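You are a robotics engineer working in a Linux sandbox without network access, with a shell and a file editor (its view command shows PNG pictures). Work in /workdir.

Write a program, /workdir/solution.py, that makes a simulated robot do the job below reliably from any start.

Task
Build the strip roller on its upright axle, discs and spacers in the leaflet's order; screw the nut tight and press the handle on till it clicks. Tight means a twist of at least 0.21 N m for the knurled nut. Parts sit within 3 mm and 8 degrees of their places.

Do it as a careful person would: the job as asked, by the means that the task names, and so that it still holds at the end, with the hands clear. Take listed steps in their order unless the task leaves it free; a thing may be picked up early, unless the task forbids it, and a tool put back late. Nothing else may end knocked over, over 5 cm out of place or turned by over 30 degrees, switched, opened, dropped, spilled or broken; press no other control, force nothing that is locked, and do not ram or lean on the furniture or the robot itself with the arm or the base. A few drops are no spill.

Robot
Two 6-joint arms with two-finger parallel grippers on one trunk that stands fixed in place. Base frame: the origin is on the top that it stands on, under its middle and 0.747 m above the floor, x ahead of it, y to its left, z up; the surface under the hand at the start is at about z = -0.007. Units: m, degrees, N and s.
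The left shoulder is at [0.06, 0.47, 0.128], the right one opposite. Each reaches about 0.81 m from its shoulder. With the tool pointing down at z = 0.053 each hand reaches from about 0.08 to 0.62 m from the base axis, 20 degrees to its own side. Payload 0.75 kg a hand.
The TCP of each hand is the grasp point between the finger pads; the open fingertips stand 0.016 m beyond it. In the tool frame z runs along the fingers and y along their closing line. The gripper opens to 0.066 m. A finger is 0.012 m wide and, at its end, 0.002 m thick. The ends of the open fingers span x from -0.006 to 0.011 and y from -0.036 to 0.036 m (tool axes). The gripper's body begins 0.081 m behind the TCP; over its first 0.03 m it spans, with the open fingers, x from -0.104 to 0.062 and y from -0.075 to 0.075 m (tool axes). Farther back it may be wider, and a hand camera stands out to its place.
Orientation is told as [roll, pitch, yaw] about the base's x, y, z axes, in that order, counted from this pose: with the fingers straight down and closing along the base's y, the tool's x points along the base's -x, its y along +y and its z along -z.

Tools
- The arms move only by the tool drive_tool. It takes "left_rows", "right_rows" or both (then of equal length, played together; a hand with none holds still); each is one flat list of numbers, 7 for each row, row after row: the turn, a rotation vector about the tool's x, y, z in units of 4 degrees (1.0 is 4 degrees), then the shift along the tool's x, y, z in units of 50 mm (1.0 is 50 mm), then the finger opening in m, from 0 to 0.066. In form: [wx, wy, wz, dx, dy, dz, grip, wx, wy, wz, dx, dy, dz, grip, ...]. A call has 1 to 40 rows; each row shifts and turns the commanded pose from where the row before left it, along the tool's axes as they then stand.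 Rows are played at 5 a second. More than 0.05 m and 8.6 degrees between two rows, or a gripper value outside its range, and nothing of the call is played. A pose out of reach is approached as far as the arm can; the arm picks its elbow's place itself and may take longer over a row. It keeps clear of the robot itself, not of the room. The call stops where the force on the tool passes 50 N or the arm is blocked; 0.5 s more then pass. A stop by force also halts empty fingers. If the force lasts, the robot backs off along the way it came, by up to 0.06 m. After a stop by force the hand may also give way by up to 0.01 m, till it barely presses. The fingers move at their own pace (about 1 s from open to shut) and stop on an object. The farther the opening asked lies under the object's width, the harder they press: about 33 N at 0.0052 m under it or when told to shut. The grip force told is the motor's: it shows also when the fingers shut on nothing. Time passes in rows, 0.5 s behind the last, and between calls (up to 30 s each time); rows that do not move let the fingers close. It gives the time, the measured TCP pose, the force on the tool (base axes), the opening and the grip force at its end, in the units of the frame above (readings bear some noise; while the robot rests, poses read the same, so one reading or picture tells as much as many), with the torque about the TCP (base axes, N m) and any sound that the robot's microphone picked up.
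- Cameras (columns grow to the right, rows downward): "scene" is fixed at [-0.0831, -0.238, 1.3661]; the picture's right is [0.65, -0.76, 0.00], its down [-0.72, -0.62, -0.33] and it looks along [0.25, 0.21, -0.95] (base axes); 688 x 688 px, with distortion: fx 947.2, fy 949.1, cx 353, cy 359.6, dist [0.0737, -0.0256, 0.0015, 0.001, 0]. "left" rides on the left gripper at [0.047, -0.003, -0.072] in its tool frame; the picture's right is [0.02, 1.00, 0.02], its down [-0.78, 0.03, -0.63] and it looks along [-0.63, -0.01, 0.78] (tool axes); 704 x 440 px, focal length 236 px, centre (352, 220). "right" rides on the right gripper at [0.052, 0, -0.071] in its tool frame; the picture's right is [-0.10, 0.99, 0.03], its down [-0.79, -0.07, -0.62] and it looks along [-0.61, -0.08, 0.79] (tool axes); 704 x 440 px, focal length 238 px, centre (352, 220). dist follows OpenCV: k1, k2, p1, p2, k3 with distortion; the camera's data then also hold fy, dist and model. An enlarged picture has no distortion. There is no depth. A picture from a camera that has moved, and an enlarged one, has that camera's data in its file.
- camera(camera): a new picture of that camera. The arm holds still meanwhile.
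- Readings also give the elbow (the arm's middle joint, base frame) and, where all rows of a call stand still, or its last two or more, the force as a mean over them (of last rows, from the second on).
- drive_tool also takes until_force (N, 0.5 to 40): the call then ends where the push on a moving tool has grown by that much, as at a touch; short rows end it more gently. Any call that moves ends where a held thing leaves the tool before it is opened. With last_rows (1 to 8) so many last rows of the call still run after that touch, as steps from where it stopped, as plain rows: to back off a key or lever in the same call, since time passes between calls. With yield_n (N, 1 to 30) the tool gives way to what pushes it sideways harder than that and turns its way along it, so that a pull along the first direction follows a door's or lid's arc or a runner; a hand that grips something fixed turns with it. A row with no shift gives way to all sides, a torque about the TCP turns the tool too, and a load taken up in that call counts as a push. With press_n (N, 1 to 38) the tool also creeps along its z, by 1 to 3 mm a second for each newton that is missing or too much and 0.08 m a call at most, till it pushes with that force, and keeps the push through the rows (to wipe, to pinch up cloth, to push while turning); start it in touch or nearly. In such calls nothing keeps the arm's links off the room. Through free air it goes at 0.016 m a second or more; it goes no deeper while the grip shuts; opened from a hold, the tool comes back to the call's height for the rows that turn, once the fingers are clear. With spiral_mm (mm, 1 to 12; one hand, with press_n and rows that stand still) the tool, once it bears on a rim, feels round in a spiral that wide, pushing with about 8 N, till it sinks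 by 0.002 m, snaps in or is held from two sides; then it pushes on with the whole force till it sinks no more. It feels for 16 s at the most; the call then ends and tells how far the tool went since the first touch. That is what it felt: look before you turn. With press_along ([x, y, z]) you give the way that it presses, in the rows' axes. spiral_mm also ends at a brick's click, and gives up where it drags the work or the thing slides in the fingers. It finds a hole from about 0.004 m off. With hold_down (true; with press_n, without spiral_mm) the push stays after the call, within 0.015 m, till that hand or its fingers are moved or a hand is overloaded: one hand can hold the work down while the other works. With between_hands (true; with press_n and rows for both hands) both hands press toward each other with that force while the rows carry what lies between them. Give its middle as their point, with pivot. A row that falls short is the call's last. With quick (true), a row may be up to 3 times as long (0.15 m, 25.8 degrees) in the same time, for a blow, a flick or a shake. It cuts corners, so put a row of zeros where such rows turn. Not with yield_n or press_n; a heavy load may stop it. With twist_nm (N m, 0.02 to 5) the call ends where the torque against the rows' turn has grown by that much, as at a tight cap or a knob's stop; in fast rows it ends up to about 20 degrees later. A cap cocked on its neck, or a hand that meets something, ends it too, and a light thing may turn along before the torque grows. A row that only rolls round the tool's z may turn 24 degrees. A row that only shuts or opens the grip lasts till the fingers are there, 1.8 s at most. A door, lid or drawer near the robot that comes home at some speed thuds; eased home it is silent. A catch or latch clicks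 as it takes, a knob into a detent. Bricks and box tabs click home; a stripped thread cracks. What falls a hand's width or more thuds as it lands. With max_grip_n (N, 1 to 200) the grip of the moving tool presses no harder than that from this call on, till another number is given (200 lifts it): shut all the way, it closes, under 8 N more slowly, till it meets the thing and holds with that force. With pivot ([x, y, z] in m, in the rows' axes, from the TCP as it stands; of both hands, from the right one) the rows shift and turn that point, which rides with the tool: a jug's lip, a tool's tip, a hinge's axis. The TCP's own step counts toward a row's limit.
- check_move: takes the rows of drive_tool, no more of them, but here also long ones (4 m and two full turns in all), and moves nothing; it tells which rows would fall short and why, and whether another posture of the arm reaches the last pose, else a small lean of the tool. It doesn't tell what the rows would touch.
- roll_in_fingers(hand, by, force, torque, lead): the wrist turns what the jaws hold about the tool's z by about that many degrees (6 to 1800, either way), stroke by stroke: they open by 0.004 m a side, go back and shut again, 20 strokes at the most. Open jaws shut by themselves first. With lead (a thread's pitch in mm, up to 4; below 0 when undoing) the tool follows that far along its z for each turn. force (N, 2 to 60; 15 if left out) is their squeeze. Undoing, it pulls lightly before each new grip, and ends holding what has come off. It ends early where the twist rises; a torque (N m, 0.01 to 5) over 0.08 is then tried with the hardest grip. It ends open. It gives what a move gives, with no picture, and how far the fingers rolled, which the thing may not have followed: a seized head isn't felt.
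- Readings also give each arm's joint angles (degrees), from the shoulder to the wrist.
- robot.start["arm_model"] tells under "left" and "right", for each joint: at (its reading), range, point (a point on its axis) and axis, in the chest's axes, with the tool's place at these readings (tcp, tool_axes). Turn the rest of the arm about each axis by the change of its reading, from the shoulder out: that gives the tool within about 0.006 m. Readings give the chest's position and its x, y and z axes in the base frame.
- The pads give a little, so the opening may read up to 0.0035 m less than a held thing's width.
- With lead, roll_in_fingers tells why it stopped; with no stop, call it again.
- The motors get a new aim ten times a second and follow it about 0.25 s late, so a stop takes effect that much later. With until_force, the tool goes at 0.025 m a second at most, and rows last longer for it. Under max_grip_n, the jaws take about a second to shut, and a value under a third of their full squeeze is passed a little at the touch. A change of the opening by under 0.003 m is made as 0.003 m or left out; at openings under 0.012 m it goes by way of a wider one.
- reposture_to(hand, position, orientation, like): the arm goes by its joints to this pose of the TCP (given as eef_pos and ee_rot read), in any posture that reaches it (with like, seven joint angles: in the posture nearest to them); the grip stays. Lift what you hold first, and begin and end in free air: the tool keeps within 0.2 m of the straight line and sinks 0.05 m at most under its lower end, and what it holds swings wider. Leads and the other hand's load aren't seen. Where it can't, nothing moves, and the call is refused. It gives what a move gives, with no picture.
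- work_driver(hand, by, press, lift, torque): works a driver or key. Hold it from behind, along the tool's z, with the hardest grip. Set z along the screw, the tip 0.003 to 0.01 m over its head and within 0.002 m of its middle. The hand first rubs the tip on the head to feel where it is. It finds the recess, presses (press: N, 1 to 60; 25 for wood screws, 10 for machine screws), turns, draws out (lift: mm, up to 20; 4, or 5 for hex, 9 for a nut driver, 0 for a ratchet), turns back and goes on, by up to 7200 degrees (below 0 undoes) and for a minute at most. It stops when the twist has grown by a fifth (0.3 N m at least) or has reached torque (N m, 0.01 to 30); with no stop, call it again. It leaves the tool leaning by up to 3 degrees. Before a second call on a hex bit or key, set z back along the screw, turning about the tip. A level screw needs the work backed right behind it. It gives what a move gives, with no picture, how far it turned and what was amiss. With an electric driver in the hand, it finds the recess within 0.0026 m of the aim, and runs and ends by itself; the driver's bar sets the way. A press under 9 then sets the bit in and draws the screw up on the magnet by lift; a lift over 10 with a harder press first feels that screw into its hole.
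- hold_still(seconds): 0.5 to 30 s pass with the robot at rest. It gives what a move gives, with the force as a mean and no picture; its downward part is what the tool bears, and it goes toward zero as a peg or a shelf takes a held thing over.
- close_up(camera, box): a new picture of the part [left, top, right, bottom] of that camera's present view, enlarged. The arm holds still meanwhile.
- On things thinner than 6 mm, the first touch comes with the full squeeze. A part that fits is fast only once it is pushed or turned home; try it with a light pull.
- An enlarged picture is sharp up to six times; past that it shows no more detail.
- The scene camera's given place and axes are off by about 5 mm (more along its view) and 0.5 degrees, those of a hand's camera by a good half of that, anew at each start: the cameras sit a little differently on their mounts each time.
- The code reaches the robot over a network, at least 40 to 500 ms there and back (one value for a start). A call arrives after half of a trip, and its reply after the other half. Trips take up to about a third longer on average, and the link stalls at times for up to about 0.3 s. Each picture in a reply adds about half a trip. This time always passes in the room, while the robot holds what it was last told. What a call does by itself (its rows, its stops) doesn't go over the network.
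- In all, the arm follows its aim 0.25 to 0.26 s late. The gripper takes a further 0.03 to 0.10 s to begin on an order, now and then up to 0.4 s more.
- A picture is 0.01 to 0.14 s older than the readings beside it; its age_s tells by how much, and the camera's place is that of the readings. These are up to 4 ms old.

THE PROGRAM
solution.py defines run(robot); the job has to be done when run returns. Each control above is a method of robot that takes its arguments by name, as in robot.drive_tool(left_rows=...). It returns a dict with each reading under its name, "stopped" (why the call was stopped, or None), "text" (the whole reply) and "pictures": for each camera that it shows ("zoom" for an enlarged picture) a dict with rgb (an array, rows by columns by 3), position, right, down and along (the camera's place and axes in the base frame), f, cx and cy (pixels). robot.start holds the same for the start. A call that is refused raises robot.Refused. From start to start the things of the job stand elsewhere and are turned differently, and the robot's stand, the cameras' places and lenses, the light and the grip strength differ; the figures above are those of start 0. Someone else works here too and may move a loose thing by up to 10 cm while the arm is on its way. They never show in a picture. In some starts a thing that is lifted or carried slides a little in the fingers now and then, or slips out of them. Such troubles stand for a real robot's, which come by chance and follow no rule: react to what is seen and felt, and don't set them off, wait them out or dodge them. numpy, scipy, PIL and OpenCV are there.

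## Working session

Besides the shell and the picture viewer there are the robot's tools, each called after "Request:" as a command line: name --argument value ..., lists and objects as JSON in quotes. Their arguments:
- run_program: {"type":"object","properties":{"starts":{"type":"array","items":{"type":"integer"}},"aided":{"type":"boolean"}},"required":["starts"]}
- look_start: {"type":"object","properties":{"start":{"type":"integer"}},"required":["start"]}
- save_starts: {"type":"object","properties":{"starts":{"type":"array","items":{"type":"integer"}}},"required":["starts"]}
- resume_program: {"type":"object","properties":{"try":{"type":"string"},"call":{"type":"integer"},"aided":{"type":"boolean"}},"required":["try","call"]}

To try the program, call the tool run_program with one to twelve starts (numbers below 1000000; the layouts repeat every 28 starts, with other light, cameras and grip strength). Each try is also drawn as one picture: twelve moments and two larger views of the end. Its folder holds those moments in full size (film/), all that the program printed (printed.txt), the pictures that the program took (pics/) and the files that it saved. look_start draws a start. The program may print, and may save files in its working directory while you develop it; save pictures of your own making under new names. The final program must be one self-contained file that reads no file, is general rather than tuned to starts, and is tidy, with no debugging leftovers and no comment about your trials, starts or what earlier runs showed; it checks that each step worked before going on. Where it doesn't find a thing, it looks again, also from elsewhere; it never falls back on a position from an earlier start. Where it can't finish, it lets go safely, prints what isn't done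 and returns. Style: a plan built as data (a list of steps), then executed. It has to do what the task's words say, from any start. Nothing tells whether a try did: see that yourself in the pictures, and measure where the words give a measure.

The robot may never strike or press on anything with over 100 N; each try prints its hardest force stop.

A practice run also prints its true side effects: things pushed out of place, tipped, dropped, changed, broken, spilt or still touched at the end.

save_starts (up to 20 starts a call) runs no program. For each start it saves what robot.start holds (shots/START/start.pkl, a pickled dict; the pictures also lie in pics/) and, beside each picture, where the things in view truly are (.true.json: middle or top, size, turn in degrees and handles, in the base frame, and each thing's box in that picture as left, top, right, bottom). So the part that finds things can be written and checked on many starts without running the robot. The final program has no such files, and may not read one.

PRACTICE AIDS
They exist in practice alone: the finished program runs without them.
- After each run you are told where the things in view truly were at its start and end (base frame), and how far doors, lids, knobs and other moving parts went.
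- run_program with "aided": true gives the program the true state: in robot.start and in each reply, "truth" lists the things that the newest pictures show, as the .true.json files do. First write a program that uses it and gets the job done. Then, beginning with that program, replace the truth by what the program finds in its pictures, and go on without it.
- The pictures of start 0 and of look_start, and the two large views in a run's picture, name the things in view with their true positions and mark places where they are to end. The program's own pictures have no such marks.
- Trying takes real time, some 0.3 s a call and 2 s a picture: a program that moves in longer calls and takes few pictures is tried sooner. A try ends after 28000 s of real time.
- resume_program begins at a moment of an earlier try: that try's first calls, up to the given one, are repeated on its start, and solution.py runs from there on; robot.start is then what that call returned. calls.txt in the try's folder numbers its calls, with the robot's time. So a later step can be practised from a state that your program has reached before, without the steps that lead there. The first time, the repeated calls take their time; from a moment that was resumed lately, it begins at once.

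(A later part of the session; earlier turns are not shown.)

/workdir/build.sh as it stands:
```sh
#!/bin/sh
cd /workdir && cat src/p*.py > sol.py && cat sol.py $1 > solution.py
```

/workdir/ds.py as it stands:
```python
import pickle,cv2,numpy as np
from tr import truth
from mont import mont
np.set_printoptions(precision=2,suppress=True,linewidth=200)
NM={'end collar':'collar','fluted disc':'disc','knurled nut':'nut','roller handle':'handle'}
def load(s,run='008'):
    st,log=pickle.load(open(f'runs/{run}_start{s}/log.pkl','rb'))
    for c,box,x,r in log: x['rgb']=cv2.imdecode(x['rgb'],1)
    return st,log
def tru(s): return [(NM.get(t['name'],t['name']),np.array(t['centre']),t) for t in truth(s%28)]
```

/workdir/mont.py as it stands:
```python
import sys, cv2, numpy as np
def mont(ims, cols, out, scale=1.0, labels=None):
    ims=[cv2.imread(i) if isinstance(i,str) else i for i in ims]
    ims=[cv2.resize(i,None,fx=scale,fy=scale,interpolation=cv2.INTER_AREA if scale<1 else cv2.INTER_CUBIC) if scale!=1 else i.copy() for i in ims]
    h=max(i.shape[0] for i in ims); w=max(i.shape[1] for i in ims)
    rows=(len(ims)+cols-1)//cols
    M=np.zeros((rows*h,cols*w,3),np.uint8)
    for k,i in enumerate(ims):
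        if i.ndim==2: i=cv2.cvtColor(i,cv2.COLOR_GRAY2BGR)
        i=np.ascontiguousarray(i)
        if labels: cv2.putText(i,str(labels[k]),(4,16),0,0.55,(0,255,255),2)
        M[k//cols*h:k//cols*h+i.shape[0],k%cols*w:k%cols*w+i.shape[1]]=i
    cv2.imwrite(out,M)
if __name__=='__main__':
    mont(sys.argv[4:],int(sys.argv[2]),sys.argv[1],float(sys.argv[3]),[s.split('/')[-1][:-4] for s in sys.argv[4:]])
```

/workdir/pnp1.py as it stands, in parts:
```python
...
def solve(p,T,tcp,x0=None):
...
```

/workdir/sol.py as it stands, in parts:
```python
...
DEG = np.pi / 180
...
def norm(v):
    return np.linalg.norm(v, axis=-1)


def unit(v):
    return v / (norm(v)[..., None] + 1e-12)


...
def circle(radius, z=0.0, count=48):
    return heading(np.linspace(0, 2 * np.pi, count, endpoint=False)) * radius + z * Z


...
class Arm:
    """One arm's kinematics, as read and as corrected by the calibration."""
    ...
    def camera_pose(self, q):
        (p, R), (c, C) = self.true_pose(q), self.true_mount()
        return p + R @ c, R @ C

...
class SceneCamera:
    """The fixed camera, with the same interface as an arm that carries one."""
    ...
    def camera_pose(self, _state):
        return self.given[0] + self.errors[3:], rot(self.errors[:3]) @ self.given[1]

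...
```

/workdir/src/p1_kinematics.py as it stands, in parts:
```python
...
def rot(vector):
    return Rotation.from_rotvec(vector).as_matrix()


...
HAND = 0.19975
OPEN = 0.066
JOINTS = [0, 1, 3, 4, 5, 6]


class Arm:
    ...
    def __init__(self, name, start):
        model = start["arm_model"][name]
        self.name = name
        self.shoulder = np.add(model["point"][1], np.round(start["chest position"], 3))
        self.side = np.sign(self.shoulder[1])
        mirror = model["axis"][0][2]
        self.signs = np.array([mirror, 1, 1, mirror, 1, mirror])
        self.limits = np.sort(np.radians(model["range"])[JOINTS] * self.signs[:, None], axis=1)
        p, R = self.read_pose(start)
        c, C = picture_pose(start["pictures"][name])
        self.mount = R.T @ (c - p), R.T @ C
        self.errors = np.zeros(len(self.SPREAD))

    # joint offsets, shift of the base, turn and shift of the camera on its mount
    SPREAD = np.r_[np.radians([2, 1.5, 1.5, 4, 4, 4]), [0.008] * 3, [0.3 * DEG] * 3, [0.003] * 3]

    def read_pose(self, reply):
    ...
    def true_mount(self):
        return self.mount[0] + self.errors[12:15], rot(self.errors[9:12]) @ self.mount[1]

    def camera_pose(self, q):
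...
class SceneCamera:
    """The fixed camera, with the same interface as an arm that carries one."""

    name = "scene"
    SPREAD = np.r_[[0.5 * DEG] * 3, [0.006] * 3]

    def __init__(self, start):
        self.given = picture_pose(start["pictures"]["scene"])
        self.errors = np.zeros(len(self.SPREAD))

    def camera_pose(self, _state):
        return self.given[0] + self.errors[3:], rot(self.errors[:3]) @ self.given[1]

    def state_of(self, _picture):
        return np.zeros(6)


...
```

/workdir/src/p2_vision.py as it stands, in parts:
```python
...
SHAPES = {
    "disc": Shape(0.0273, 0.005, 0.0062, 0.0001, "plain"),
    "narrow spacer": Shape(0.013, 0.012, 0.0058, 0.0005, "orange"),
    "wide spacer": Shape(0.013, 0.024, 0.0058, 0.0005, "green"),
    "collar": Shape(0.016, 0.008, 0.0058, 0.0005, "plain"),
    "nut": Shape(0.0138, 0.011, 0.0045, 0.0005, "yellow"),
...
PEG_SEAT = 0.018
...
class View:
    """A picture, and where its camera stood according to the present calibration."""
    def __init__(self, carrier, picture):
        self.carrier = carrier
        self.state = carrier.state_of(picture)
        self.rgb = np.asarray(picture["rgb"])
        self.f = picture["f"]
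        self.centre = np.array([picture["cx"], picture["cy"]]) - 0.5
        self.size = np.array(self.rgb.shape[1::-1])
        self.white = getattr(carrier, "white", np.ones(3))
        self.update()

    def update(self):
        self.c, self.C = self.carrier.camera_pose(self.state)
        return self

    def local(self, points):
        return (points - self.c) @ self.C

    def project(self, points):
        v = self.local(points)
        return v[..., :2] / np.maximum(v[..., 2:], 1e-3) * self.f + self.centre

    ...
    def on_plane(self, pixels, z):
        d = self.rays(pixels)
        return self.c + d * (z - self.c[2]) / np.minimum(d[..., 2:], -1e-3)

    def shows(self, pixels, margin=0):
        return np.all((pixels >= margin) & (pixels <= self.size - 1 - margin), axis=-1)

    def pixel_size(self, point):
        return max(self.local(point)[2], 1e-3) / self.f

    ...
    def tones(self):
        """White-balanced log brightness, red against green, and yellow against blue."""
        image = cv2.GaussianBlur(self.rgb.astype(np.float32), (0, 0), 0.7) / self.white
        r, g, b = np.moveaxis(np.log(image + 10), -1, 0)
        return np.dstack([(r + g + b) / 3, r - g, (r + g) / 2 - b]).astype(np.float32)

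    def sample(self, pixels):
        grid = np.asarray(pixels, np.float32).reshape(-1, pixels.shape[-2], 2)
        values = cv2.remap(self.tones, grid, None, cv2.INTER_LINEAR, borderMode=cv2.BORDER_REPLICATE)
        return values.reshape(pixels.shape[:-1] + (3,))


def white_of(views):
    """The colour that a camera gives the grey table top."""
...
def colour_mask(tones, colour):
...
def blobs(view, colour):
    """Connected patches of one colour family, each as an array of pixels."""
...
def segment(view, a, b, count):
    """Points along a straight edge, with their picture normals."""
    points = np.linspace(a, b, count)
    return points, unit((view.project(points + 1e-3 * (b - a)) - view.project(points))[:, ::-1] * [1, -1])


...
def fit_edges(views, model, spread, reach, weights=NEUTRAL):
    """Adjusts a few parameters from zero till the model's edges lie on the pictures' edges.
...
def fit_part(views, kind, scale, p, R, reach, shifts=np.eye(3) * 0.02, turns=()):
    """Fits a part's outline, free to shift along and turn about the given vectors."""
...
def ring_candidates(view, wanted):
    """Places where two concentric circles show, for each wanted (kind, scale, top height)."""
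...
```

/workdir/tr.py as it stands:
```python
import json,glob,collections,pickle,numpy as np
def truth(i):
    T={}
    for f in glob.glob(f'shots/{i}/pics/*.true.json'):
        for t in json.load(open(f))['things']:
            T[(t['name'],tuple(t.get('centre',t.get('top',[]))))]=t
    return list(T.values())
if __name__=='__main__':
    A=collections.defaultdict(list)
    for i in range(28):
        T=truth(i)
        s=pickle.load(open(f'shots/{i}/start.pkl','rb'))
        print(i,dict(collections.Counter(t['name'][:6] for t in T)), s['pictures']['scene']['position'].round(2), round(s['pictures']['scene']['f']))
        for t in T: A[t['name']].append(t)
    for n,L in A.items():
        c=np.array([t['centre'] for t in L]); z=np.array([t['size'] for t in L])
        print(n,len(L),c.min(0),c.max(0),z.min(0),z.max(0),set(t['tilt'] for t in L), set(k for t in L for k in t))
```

```bash
cd /workdir && cat >> src/p2_vision.py <<'E'

def yellowness(tones):
    """0 for red, 1 for yellow, whatever the brightness."""
    red, blue = np.exp(tones[..., 1]), np.exp(tones[..., 1] / 2 - tones[..., 2])
    return (1 - blue) / np.maximum(red - blue, 1e-3)


def face_tones(view, kind, scale, p, R=np.eye(3)):
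    shape = SHAPES[kind]
    ring = circle((shape.radius + shape.bore) / 2, shape.height / 2, 24)
    return view.sample(view.project(scale * ring @ R.T + p))


def has_colour(view, kind, scale, p, R=np.eye(3)):
    """Whether the part's top face is evenly of its colour, and its bore stands out from it."""
    shape = SHAPES[kind]
    face = face_tones(view, kind, scale, p, R)
    middle = np.median(face, axis=0)
    inside = np.vstack([circle(k * shape.bore, shape.height / 2, 12) for k in (0.3, 0.7)])
    bore = view.sample(view.project(scale * inside @ R.T + p))
    uneven, contrast = (np.percentile(norm(t - middle), 75) for t in (face, bore))
    return colour_mask(face, shape.colour).mean() > 0.8 and uneven < 0.15 and contrast > max(0.06, 1.5 * uneven)


def align_to_blobs(view, marks, doubt):
    """Pairs known coloured places with patches in a picture whose camera may be turned by doubt.

    marks holds (point, colour, area in square metres); the result maps their indices to rays.
    """
    seen = [(colour, b) for colour in ("orange", "green") for b in blobs(view, colour)]
    if len(seen) < 2 or len(marks) < 2:
        return {}
    rays = view.rays([b.mean(axis=0) for _, b in seen])
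    solid = np.array([len(b) for _, b in seen]) * (rays @ view.C[:, 2]) ** 3 / view.f ** 2
    offsets = np.array([m[0] for m in marks]) - view.c
    aims = unit(offsets)
    ratio = solid * (norm(offsets) ** 2 / [m[2] for m in marks])[:, None]
    alike = np.array([[(m[1] == "green") == (c == "green") for c, _ in seen] for m in marks])
    alike &= (ratio > 0.35) & (ratio < 2.2) & (aims @ rays.T > np.cos(3 * doubt))
    best, best_score = {}, 0.0
    for (i, a), (j, b) in itertools.combinations(np.argwhere(alike), 2):
        apart = norm(aims[i] - aims[j])
        if apart < 0.1 or abs(apart - norm(rays[a] - rays[b])) > 0.03:
            continue
        turn = Rotation.align_vectors(rays[[a, b]], aims[[i, j]])[0]
        miss = np.where(alike, norm(turn.apply(aims)[:, None] - rays), 1.0)
        score = np.exp(-(miss.min(axis=1) / 0.025) ** 2).sum() - 0.2 * (turn.magnitude() / doubt) ** 2
        if score > best_score:
            best = {k: rays[row.argmin()] for k, row in enumerate(miss) if row.min() < 0.03}
            best_score = score
    return best

E
cat > src/p3_map.py <<'E'

# ----------------------------------------------------------------------------- map and calibration

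@dataclass(eq=False)
class Part:
    """A part at rest in one place; once it moves it becomes a new one."""
    kind: str
    p: np.ndarray
    R: np.ndarray = field(default_factory=lambda: np.eye(3))
    on_peg: bool = False
    there: bool = True
    hues: list = field(default_factory=list)

    @property
    def upright(self):
        return self.R[2, 2] > 0.7


class Map:
    """The parts on the table and the cameras' errors, adjusted together to all sightings."""

    def __init__(self, carriers):
        self.carriers = carriers
        self.parts, self.sightings = [], {}
        self.table, self.scale, self.scale_doubt = -0.005, 1.0, 0.1

    def loose(self, kind=None):
        return [part for part in self.parts if part.there and kind in (None, part.kind)]

    def rest_height(self, kind, on_peg=False):
        return self.table + self.scale * (SHAPES[kind].height / 2 + PEG_SEAT * on_peg)

    def times_seen(self, part):
        return sum(key[1] is part for key in self.sightings)

    def measure(self, view, kind, guess, reach):
        """Where an upright part lies by its outline alone, or None if it is not there."""
        if not view.shows(view.project(guess), 4) or view.pixel_size(guess) > 0.2 * SHAPES[kind].radius:
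            return None
        ray = unit(guess - view.c)
        side = unit(np.cross(ray, Z + 1e-3 * X))
        depth = norm(guess - view.c) * self.scale_doubt + reach
        shifts = [2 * reach * side, 2 * reach * np.cross(ray, side), depth * ray]
        p, _, support = fit_part([view], kind, self.scale, guess, np.eye(3), reach, shifts)
        if support > 0.72 and abs((p - guess) @ ray) < 1.5 * depth and has_colour(view, kind, self.scale, p):
            return p
        return None

    def record(self, view, part, p):
        v = view.local(p)
        blur = view.pixel_size(p)
        doubts = np.hypot(0.25 * blur, 0.00025) / norm(v), np.hypot(0.5 * blur, 0.0001) / SHAPES[part.kind].radius
        self.sightings[view.key, part] = (view.carrier, np.r_[view.state, v / self.scale, doubts])
        part.hues.append(np.median(yellowness(face_tones(view, part.kind, self.scale, p))))

    def resight(self, view, reach=0.004):
        """Records every known part that the picture shows where it is expected."""
        for part in self.loose():
            p = self.measure(view, part.kind, part.p, reach) if part.upright else None
            if p is not None:
                self.record(view, part, p)

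    def lock_on(self, view, doubt, least):
        """Records known parts in a picture from a camera that is not calibrated yet."""
        parts = [part for part in self.loose() if part.kind != "collar" and part.upright]
        marks = [(part.p + 0.004 * Z, "orange", 7e-5) if part.kind == "disc"
                 else (part.p, SHAPES[part.kind].colour, 6e-4) for part in parts]
        pairs = align_to_blobs(view, marks, doubt)
        for k, ray in pairs.items() if len(pairs) >= least else ():
            guess = view.c + ray * norm(marks[k][0] - view.c) + parts[k].p - marks[k][0]
            p = self.measure(view, parts[k].kind, guess, 0.004)
            if p is not None:
                self.record(view, parts[k], p)

    def discover(self, view, kinds=None):
        """Finds upright parts anywhere in a picture, and adds or confirms them."""
        scales = [self.scale] if self.scale_doubt < 0.05 else [0.95, 1.0, 1.05]
        places = [(kind, False) for kind in ("narrow spacer", "wide spacer", "collar", "nut", "disc")]
        places = [place for place in places + [("disc", True)] if kinds is None or place[0] in kinds]
        wanted = [(kind, s, self.rest_height(kind, peg) + SHAPES[kind].height / 2)
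                  for kind, peg in places for s in (scales if peg else [self.scale])]
        found = []
        for kind, s, guess, _ in sorted(ring_candidates(view, wanted), key=lambda c: -c[3]):
            steep = unit(view.c - guess)[2] > 0.4
            if not steep or any(norm(guess - part.p) < 0.02 for part in found) or not has_colour(view, kind, s, guess):
                continue
            hue = np.median(yellowness(face_tones(view, kind, s, guess)))
            if kind in ("nut", "narrow spacer") and (hue > 0.53) != (kind == "nut"):
                continue
            peg = guess[2] > self.rest_height(kind) + PEG_SEAT / 2
            if kind == "disc" and peg != has_peg(view, guess):
                continue
            p = self.measure(view, kind, guess, 0.002)
            if p is None:
                continue
            place = view.on_plane(view.project(p), self.rest_height(kind, peg))
            known = [part for part in self.loose(kind) if part.upright and norm(part.p - place) < 0.015]
            part = known[0] if known else Part(kind, place, on_peg=peg)
            if not known:
                self.parts.append(part)
            self.record(view, part, p)
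            found.append(part)
        return found

    def adjust(self):
        """Solves for the cameras' errors, the table's height, the kit's size and the places."""
        parts = [part for part in self.parts if self.times_seen(part)]
        if not parts:
            return
        index = {part: k for k, part in enumerate(parts)}
        lifts = np.array([SHAPES[part.kind].height / 2 + PEG_SEAT * part.on_peg for part in parts])
        groups = []
        for carrier in self.carriers:
            own = [(index[part], row) for (_, part), (c, row) in self.sightings.items() if c is carrier]
            if own:
                groups.append((carrier, *map(np.array, zip(*own))))
        cuts = np.cumsum([len(c.SPREAD) for c in self.carriers])
        spread = np.concatenate([c.SPREAD for c in self.carriers] + [[0.01, 0.05], np.full(2 * len(parts), 0.05)])
        prior = np.r_[np.zeros(cuts[-1]), -0.005, 1.0, np.ravel([part.p[:2] for part in parts])]

        def misses(x):
            *errors, rest = np.split(prior + x * spread, cuts)
            for carrier, values in zip(self.carriers, errors):
                carrier.errors = values
            self.table, self.scale = rest[:2]
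            places = np.c_[rest[2:].reshape(-1, 2), self.table + self.scale * lifts]
            out = []
            for carrier, which, rows in groups:
                c, C = carrier.camera_pose(rows[:, :6])
                v, seen = ((places[which] - c)[:, None] @ C)[:, 0], rows[:, 6:9] * self.scale
                out.append(np.c_[(unit(v) - unit(seen)) / rows[:, 9:10], np.log(norm(v) / norm(seen)) / rows[:, 10]])
            return np.vstack(out), places

        x = np.concatenate([c.errors for c in self.carriers] + [[self.table, self.scale], prior[cuts[-1] + 2:]])
        x = (x - prior) / spread
        for _ in range(12):
            miss = misses(x)[0]
            J = np.array([(misses(x + 1e-4 * d)[0] - miss).ravel() for d in np.eye(len(x))]).T * 1e4
            usual = np.concatenate([np.full(len(m), max(2.0, np.median(norm(m))))
                                    for m in np.split(miss, np.cumsum([len(g[1]) for g in groups])[:-1])])
            w = np.repeat(1 / (1 + (norm(miss) / usual) ** 2), 4)
            step = np.linalg.solve(J.T * w @ J + np.eye(len(x)), -J.T @ (w * miss.ravel()) - x)
            x = x + step
            if np.abs(step).max() < 0.005:
                break
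        self.misses, places = misses(x)
        for part, p in zip(parts, places):
            part.p = p


def has_peg(view, p):
    spots = np.vstack([circle(0.002, z, 8) for z in (0.002, 0.005)]) + p
    return colour_mask(view.sample(view.project(spots)) * 1.5, "orange").mean() > 0.4

E
python3 - <<'E'
import re
s=open('/workdir/src/p2_vision.py').read()
s=s.replace("        self.carrier = carrier\n        self.state","        self.carrier, self.key = carrier, object()\n        self.state")
open('/workdir/src/p2_vision.py','w').write(s)
E
./build.sh
cat > t2.py <<'E'
from sol import *
from ds import *
import time,sys,collections
def build(s,verbose=True):
    st,log=load(s); T=tru(s)
    C={'scene':SceneCamera(st),'left':Arm('left',st),'right':Arm('right',st)}
    for n,c in C.items(): c.white=white_of([View(c,x) for m,box,x,r in log if m==n and (box or n!='scene')])
    V={n:[View(c,x) for m,box,x,r in log if m==n and (box or n!='scene')] for n,c in C.items()}
    M=Map(list(C.values())); t=time.time(); o=[]
    for v in V['scene']: M.discover(v)
    M.adjust(); o.append(len(M.parts))
    for h in('left','right'):
        for d,l in((5*DEG,4),(1.5*DEG,3)):
            for v in V[h]: M.lock_on(v.update(),d,l)
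            M.adjust(); o.append(len(M.sightings))
        M.scale_doubt=0.04
        for v in V[h]: M.discover(v.update()); M.resight(v)
        M.adjust(); o.append(len(M.sightings))
    if not verbose: return st,C,V,M
    print(s,o,'%.1fs'%(time.time()-t),'scale %.3f table %.4f'%(M.scale,M.table),[t['size'][0] for k,p,t in T if k=='disc'][0],T[0][2]['foot_top_z'][0],'miss',np.percentile(norm(M.misses[:,:3]),[50,90,99]),np.percentile(M.misses[:,3],[10,50,90]))
    pr=[(p,min(M.loose(k),key=lambda a:norm(a.p-p))) for k,p,_ in T if M.loose(k)]
    pr=[(p,a) for p,a in pr if norm(p-a.p)<0.03]
    A=np.array([p for p,a in pr]);B=np.array([a.p for p,a in pr]); R=Rotation.align_vectors(A-A.mean(0),B-B.mean(0))[0]
    e=R.apply(B-B.mean(0))-A+A.mean(0)
    print('   matched',len(pr),'of',len(T),'rms',e.std(0)*1e3,'size %.4f'%(norm(B-B.mean(0)).sum()/norm(A-A.mean(0)).sum()),'seen',[M.times_seen(a) for p,a in pr],'extra',[(a.kind,a.p.round(2).tolist(),M.times_seen(a)) for a in M.parts if a not in [b for p,b in pr]])
    for h in('left','right'): print('   ',np.degrees(C[h].errors[:6]),C[h].errors[6:9]*1e3,np.degrees(C[h].errors[9:12]),C[h].errors[12:]*1e3)
    return st,C,V,M
if __name__=='__main__':
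  for s in map(int,sys.argv[1:]): build(s)
E
export OMP_NUM_THREADS=1 OPENBLAS_NUM_THREADS=1; (python3 t2.py 29 30 33 36 40 > /tmp/a.txt 2>&1 & python3 t2.py 41 45 28 32 55 > /tmp/b.txt 2>&1; wait); cat /tmp/a.txt /tmp/b.txt
```

```text
29 [9, 34, 40, 117, 154, 156, 193] 13.5s scale 0.978 table -0.0034 0.055 -0.005 miss [0.62 1.38 4.76] [-0.93 -0.19  0.74]
   matched 16 of 16 rms [0.4  0.35 0.17] size 1.0003 seen [18, 12, 13, 12, 10, 10, 13, 11, 13, 11, 7, 10, 15, 9, 11, 9] extra [('disc', [0.39, 0.23, -0.0], 1), ('disc', [0.3, 0.23, -0.0], 1), ('disc', [0.47, 0.23, -0.0], 3), ('disc', [0.38, 0.31, -0.0], 1), ('disc', [0.3, 0.31, -0.0], 1), ('collar', [0.39, 0.13, 0.0], 1), ('collar', [0.41, 0.14, 0.0], 1)]
    [ 0.25 -0.34  0.25 -0.44  1.22 -8.77] [ 2.72 -0.25 -0.21] [ 0.14  0.03 -0.06] [ 3.69  1.45 -0.73]
    [ 0.42  0.5  -0.12 -0.76 -0.44 -0.01] [-0.07 -0.63  2.59] [ 0.03 -0.11 -0.01] [ 4.23  1.13 -3.12]
30 [12, 90, 91, 128, 141, 147, 189] 15.0s scale 0.922 table 0.0001 0.052 0.0 miss [0.67 2.   7.02] [-1.19 -0.28  0.89]
   matched 16 of 16 rms [0.27 0.28 0.22] size 1.0005 seen [10, 11, 10, 11, 4, 9, 12, 10, 9, 11, 8, 9, 18, 11, 9, 11] extra [('disc', [0.18, -0.22, 0.0], 12), ('collar', [0.47, 0.2, 0.0], 2), ('disc', [0.29, -0.32, 0.0], 7), ('disc', [0.5, 0.33, 0.0], 3), ('disc', [0.34, 0.33, 0.0], 1), ('disc', [0.43, 0.41, 0.0], 1)]
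    [ 0.41 -0.38 -0.1  -1.22  0.71  4.1 ] [ 1.97  1.3  -1.55] [-0.04  0.17  0.01] [5.58 1.58 0.48]
    [-0.6   0.34 -0.47  1.62 -1.44 -1.67] [-5.23 -1.63 -0.45] [ 0.18  0.01 -0.02] [ 0.83  1.18 -5.58]
33 [13, 85, 95, 107, 144, 150, 202] 15.5s scale 0.986 table -0.0058 0.055 -0.006 miss [0.8  3.65 9.23] [-1.03 -0.24  0.76]
   matched 15 of 16 rms [0.41 0.8  0.14] size 1.0036 seen [11, 15, 11, 16, 14, 18, 11, 6, 17, 7, 14, 10, 11, 7, 13] extra [('narrow spacer', [0.06, -0.2, 0.0], 11), ('disc', [0.26, -0.53, -0.0], 1), ('disc', [0.25, 0.16, -0.0], 1), ('disc', [0.31, 0.26, -0.0], 1), ('disc', [0.23, 0.24, -0.0], 1), ('disc', [0.22, 0.32, -0.0], 1), ('disc', [0.3, 0.33, -0.0], 1), ('collar', [0.33, 0.16, -0.0], 1), ('collar', [0.4, 0.02, -0.0], 1), ('collar', [0.42, 0.03, -0.0], 2)]
    [ 1.09 -0.04 -0.67 -4.19 -0.4  -1.92] [-1.27  4.73 -0.67] [ 0.29 -0.19 -0.  ] [-1.86 -0.86  2.55]
    [ 2.25  0.43  0.23 -6.99  1.45 -2.53] [8.73 0.75 1.95] [ 0.54  0.3  -0.03] [-2.66  1.3  -4.3 ]
36 [15, 68, 77, 119, 144, 151, 196] 15.5s scale 1.018 table -0.0074 0.057 -0.005 miss [ 0.67  1.63 16.94] [-1.25 -0.16  0.8 ]
   matched 16 of 16 rms [0.43 0.61 0.15] size 1.0033 seen [13, 15, 14, 15, 9, 12, 3, 15, 8, 16, 11, 14, 17, 15, 3, 1] extra [('collar', [0.42, -0.01, -0.0], 1), ('collar', [0.25, -0.48, -0.0], 1), ('disc', [0.35, 0.15, -0.0], 2), ('disc', [0.27, 0.15, -0.0], 1), ('disc', [0.44, 0.16, -0.0], 3), ('disc', [0.35, 0.23, -0.0], 1), ('disc', [0.26, 0.23, -0.0], 1), ('disc', [0.34, 0.32, -0.0], 3), ('disc', [0.26, 0.31, -0.0], 1), ('collar', [0.44, 0.03, -0.0], 1)]
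    [-0.95 -0.12 -0.37  1.96 -2.92  3.1 ] [-5.82  0.34 -4.14] [ 0.48 -0.08  0.03] [-0.86 -0.92  7.45]
    [-0.21  0.52 -0.69 -0.57  1.75 -0.26] [ 3.41 -0.05 -2.57] [ 0.18 -0.02 -0.02] [-2.47  1.99  0.39]
40 [13, 83, 97, 110, 120, 127, 155] 13.5s scale 1.003 table 0.0018 0.057 0.0 miss [0.69 1.54 2.41] [-1.03 -0.22  0.72]
   matched 16 of 16 rms [0.27 0.43 0.18] size 1.0003 seen [2, 7, 16, 4, 11, 4, 16, 10, 13, 8, 9, 2, 13, 9, 15, 11] extra [('collar', [0.66, 0.0, 0.01], 1), ('collar', [0.17, -0.24, 0.01], 1), ('nut', [0.32, 0.03, 0.01], 2), ('disc', [0.39, 0.42, 0.0], 1)]
    [ 0.24 -0.38  0.21 -0.26  1.28  1.4 ] [ 3.7  -0.4   0.15] [ 0.22  0.22 -0.01] [ 0.63  2.34 -0.5 ]
    [-0.31  0.06 -0.22  2.11 -2.7  -0.46] [-8.25 -3.85  1.76] [-0.1   0.28 -0.02] [-3.3  2.   0. ]
41 [15, 98, 103, 124, 142, 145, 177] 14.5s scale 0.989 table -0.0011 0.056 -0.002 miss [0.54 1.57 3.42] [-1.1  -0.34  1.3 ]
   matched 16 of 16 rms [0.36 0.47 0.14] size 1.0022 seen [12, 11, 16, 10, 9, 7, 15, 7, 11, 10, 7, 9, 9, 12, 4, 13] extra [('disc', [0.49, 0.36, 0.0], 2), ('disc', [0.32, 0.37, 0.0], 1), ('disc', [0.33, 0.43, 0.0], 1), ('disc', [0.23, -0.25, 0.0], 1), ('collar', [0.32, 0.34, 0.0], 1), ('disc', [0.28, -0.33, 0.0], 5), ('disc', [0.33, 0.51, 0.0], 1), ('disc', [0.42, 0.51, 0.0], 1), ('collar', [0.42, 0.32, 0.0], 1), ('collar', [0.44, 0.33, 0.0], 1)]
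    [-0.73  0.08 -0.11  1.27  0.13  1.98] [ 5.41 -0.51  1.26] [-0.31  0.03  0.02] [ 2.84 -0.4   0.07]
    [ 0.88 -0.04 -0.13 -3.88 -1.5  -2.85] [-5.47  0.5  -0.82] [ 0.05 -0.06 -0.02] [ 2.73  0.42 -3.33]
45 [17, 85, 92, 118, 133, 138, 188] 14.7s scale 1.000 table -0.0020 0.057 -0.003 miss [0.63 1.64 5.51] [-1.21 -0.36  1.16]
   matched 16 of 16 rms [0.28 0.39 0.15] size 1.0011 seen [17, 8, 10, 7, 5, 6, 15, 12, 14, 11, 10, 8, 7, 11, 16, 16] extra [('collar', [0.38, 0.16, 0.0], 1), ('nut', [0.5, 0.35, 0.0], 1), ('nut', [0.24, 0.15, 0.0], 2), ('disc', [0.34, -0.44, 0.0], 4), ('disc', [0.28, 0.32, 0.0], 1), ('disc', [0.2, 0.33, 0.0], 1), ('disc', [0.29, 0.39, 0.0], 2), ('collar', [0.42, 0.18, 0.0], 2), ('collar', [0.69, -0.04, 0.0], 1)]
    [ 0.11  0.09 -0.4  -0.56 -0.66  3.61] [-2.18  1.22  0.05] [0.14 0.04 0.02] [ 3.12 -0.44 -0.76]
    [-0.06  0.2   0.11  0.17  0.08  1.16] [ 1.98 -2.01  2.67] [ 0.02  0.24 -0.  ] [ 2.71  1.22 -6.37]
28 [14, 76, 81, 104, 132, 140, 194] 15.6s scale 1.001 table -0.0098 0.057 -0.007 miss [ 0.79  1.72 11.81] [-0.77 -0.23  0.81]
   matched 16 of 16 rms [0.31 0.95 0.16] size 1.0036 seen [8, 15, 6, 13, 7, 11, 7, 13, 12, 13, 15, 15, 10, 11, 8, 15] extra [('collar', [0.2, -0.42, -0.01], 2), ('disc', [0.36, 0.3, -0.01], 4), ('disc', [0.27, 0.33, -0.01], 3), ('disc', [0.29, 0.4, -0.01], 2), ('collar', [0.48, -0.1, -0.01], 1), ('disc', [0.2, -0.43, -0.01], 1), ('disc', [0.26, 0.26, -0.01], 2)]
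    [ 0.71  0.32 -0.04 -1.66  2.39  1.02] [ 3.41  6.61 -1.68] [-0.1  -0.08 -0.  ] [2.23 1.12 0.11]
    [ 2.74  0.79  0.42 -7.44 -0.58  1.23] [0.32 6.71 0.92] [-0.3  -0.06 -0.02] [ 1.    3.12 -3.27]
32 [5, 18, 26, 107, 150, 156, 212] 13.7s scale 0.930 table -0.0067 0.052 -0.006 miss [0.5  1.35 5.33] [-1.28 -0.2   1.13]
   matched 16 of 16 rms [0.36 0.37 0.23] size 0.9990 seen [9, 14, 14, 11, 17, 7, 22, 21, 10, 15, 4, 10, 14, 16, 5, 4] extra [('disc', [0.18, -0.32, -0.0], 1), ('disc', [-0.04, -0.05, -0.0], 1), ('disc', [0.29, 0.25, -0.0], 6), ('disc', [0.21, 0.26, -0.0], 2), ('disc', [0.29, 0.33, -0.0], 3), ('disc', [0.21, 0.33, -0.0], 2), ('disc', [0.29, 0.4, -0.0], 3), ('disc', [0.21, 0.41, -0.0], 1)]
    [ 0.82  0.05  0.12 -2.4  -1.05 -1.15] [-3.6   0.53 -0.18] [-0.09 -0.22 -0.02] [-1.03  2.58  1.9 ]
    [ 0.11  0.04 -0.29 -0.11  0.74 -3.49] [ 0.81 -1.16 -1.37] [ 0.04  0.32 -0.03] [-3.84  1.15  3.22]
55 [8, 16, 16, 56, 113, 120, 155] 12.7s scale 1.020 table -0.0080 0.057 -0.007 miss [0.73 2.09 7.98] [-1.11 -0.19  0.83]
   matched 16 of 16 rms [0.37 0.72 0.23] size 1.0021 seen [11, 6, 8, 5, 11, 3, 18, 10, 7, 9, 14, 7, 11, 10, 8, 9] extra [('disc', [0.23, 0.17, -0.01], 1), ('disc', [0.4, 0.16, -0.01], 2), ('disc', [0.32, 0.25, -0.01], 1), ('disc', [0.24, 0.26, -0.01], 1), ('disc', [0.24, 0.34, -0.01], 1), ('disc', [0.33, 0.33, -0.01], 2)]
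    [ 0.47 -0.29  0.25 -2.36 -0.07  1.92] [ 0.27  2.27 -1.56] [ 0.01 -0.13 -0.02] [1.72 3.25 1.03]
    [-0.06  0.22  0.11 -0.27 -0.31 -1.89] [-1.04 -2.26 -0.42] [ 0.28  0.26 -0.02] [-3.38  0.35  0.23]
```

```bash
cd /workdir
cat > t3.py <<'E'
from sol import *
from ds import *
# silhouette of fingers back-projected to the inner planes, for all cameras
import matplotlib
E
cat > t3.py <<'E'
from sol import *
from ds import *
out=[]; ims=[]
for s in (29,30,33,36,40,41,45,28,32,55):
    st,log=load(s)
    for h in('left','right'):
        a=Arm(h,st); P=[x for c,box,x,r in log if c==h and box is None]
        im=np.mean([x['rgb'] for x in P],0).mean(2).astype(np.float32); x=P[0]
        z=[x for c,box,x,r in log if c==h and box and box[0]==232][0]
        out.append((a.mount,dict(x,rgb=np.mean([x['rgb'] for x in P],0)),z))
        if len(ims)<8:
          for sg in(-1,1):
            xs=np.arange(-0.02,0.03,0.0001); zs=np.arange(-0.02,0.03,0.0001)
            G=np.stack(np.meshgrid(xs,[sg*0.033],zs,indexing='ij'),-1)[:,0]
            v=(G-a.mount[0])@a.mount[1]; u=(v[...,:2]/v[...,2:]*z['f']+[z['cx']-.5,z['cy']-.5]).astype(np.float32)
            r=cv2.remap((255*(z['rgb']/255.)**.55).astype(np.uint8),u,None,1)
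            cv2.rectangle(r,(0,140),(360,260),(0,255,0),1); cv2.circle(r,(200,200),3,(0,0,255))
            ims.append(r)
pickle.dump(out,open('/tmp/fing.pkl','wb'))
mont(ims,4,'v/a.png',0.6)
E
python3 t3.py
```

```text
(no output)
```

View /workdir/v/a.png

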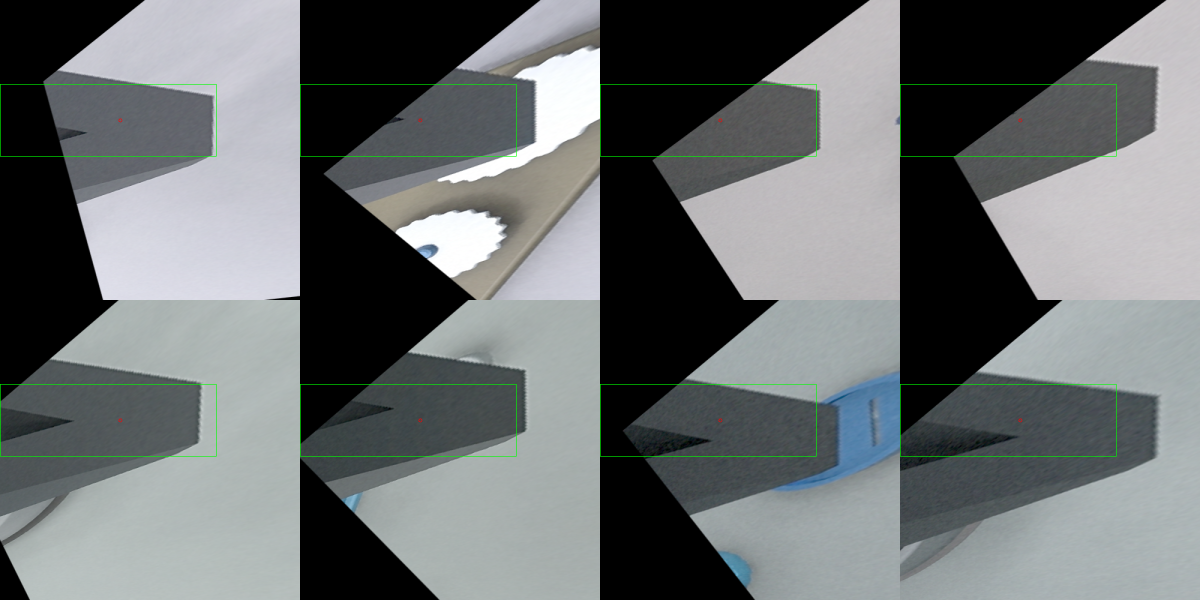

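```bash
cd /workdir && cat >> src/p2_vision.py <<'E'

# The straight pieces of a fingertip's outline, as (x, z) on the plane of its inner face.
FINGER_OUTLINE = np.array([[[-0.0050, 0.016], [0.0040, 0.016]],
                           [[-0.00565, 0.015], [-0.0090, -0.007]],
                           [[0.0064, 0.012], [0.0121, -0.007]]])


def camera_shift(arm, views):
    """How far the hand's camera sits from its given place, judged by the open fingertips."""
    view = View(arm, dict(views[0].picture, rgb=np.mean([v.rgb for v in views], axis=0)))
    view.c, view.C = arm.mount
    edges = [np.insert(piece, 1, side * OPEN / 2, axis=1) for side in (-1, 1) for piece in FINGER_OUTLINE]
    points, normals = map(np.vstack, zip(*(segment(view, a, b, 16) for a, b in edges)))
    inward = np.repeat(np.tile([-Z, X, -X], (2, 1)), 16, axis=0) * 0.0015
    shifts = np.array(list(itertools.product(np.arange(-0.012, 0.0121, 0.001), np.arange(-0.01, 0.0101, 0.0005),
                                             np.arange(-0.012, 0.0121, 0.001))))
    outside, inside = (view.sample(view.project(points + k * inward - shifts[:, None]))[..., 0] for k in (-1, 1))
    rough = shifts[np.argmax(np.minimum(outside - inside, 0.6).sum(axis=1))]
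    fine, support = fit_edges([view], lambda *_: (lambda x: points - rough - x, normals), [0.003] * 3, 0.001)
    return rough + fine, support

E
python3 - <<'E'
s=open('/workdir/src/p2_vision.py').read()
s=s.replace("self.carrier, self.key = carrier, object()","self.carrier, self.picture, self.key = carrier, picture, object()")
open('/workdir/src/p2_vision.py','w').write(s)
s=open('/workdir/src/p1_kinematics.py').read()
s=s.replace("""        return self.mount[0] + self.errors[12:15], rot(self.errors[9:12]) @ self.mount[1]
""","""        turn = rot(self.errors[9:12])
        return TIP + turn @ (self.mount[0] + self.errors[12:15] - TIP), turn @ self.mount[1]
""")
s=s.replace("""        self.errors = np.zeros(len(self.SPREAD))

    # joint offsets, shift of the base, turn and shift of the camera on its mount
    SPREAD = np.r_[np.radians([2, 1.5, 1.5, 4, 4, 4]), [0.008] * 3, [0.3 * DEG] * 3, [0.003] * 3]
""","""        # The errors: joint offsets, shift of the base, turn and shift of the camera on its mount.
        self.spread = np.r_[np.radians([1.5, 1, 1, 4, 3, 4]), [0.006] * 3, [0.3 * DEG] * 3, [0.003] * 3]
        self.prior, self.errors = np.zeros((2, len(self.spread)))
""")
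s=s.replace("""    SPREAD = np.r_[[0.5 * DEG] * 3, [0.006] * 3]
""","").replace("""        self.errors = np.zeros(len(self.SPREAD))
""","""        self.spread = np.r_[[0.5 * DEG] * 3, [0.006] * 3]
        self.prior, self.errors = np.zeros((2, len(self.spread)))
""").replace("OPEN = 0.066\n","OPEN = 0.066\nTIP = np.array([0.0, 0.0, 0.016])\n")
open('/workdir/src/p1_kinematics.py','w').write(s)
s=open('/workdir/src/p3_map.py').read()
s=s.replace("c.SPREAD","c.spread").replace("np.r_[np.zeros(cuts[-1]), -0.005, 1.0, np.ravel([part.p[:2] for part in parts])]","np.concatenate([c.prior for c in self.carriers] + [[-0.005, 1.0]] + [part.p[:2] for part in parts])")
open('/workdir/src/p3_map.py','w').write(s)
E
./build.sh; cat > t3.py <<'E'
from sol import *
from ds import *
A=[];B=[]
for s in (29,30,33,36,40,41,45,28,32,55):
    st,log=load(s)
    for h in('left','right'):
        a=Arm(h,st)
        m,su=camera_shift(a,[View(a,x) for c,box,x,r in log if c==h and box is None])
        m2,su2=camera_shift(a,[View(a,x) for c,box,x,r in log if c==h and box and box[0]==232])
        if s<37: print(s,h,m*1e3,m2*1e3,round(su,2),round(su2,2))
        A.append(m)
for i in range(28):
    st=pickle.load(open(f'shots/{i}/start.pkl','rb'))
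    for h in('left','right'):
        a=Arm(h,st); m,su=camera_shift(a,[View(a,st['pictures'][h])]); B.append(np.r_[m*1e3,su])
B=np.array(B); A=np.array(A)*1e3; print(A.mean(0),A.std(0),B.mean(0),B.std(0),B.min(0),B.max(0)); print(np.vstack([A,B[:,:3]]).mean(0), np.cov(B[:,:3].T))
E
python3 t3.py
```

```text
29 left [-0.45  0.72 -1.08] [-0.4   0.72 -1.3 ] 0.87 0.86
29 right [ 0.46  0.94 -2.62] [ 0.58  1.05 -2.91] 0.79 0.85
30 left [1.41 0.71 0.72] [1.59 0.73 0.43] 0.86 0.83
30 right [-2.65  0.36 -4.27] [-2.52  0.45 -4.88] 0.94 0.94
33 left [-6.32 -1.86  2.63] [-6.17 -1.86  2.22] 0.94 0.98
33 right [-3.27 -1.65 -3.21] [-3.2  -1.62 -3.54] 1.0 0.95
36 left [-5.77 -2.42  8.1 ] [-5.64 -2.48  7.7 ] 0.75 0.74
36 right [-5.73  1.34  1.93] [-5.62  1.4   1.35] 0.99 0.96
28 left [-2.32  1.45  0.06] [-2.24  1.46 -0.23] 0.94 0.94
28 right [-4.28  4.14 -2.19] [-4.04  4.2  -2.53] 0.83 0.9
32 left [-5.23  3.07  2.18] [-5.36  2.93  1.4 ] 0.93 0.84
32 right [-6.96  0.49  3.71] [-6.83  0.55  3.21] 0.95 0.94
[-3.23  0.62  0.01] [2.49 1.58 3.01] [-3.39  0.78 -0.05  0.85] [2.22 1.54 2.55 0.06] [-8.59 -2.79 -6.74  0.7 ] [3.43 4.03 4.78 0.98]
[-3.35  0.73 -0.03] [[ 5.03  0.1  -2.68]
 [ 0.1   2.42 -0.2 ]
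 [-2.68 -0.2   6.61]]
```

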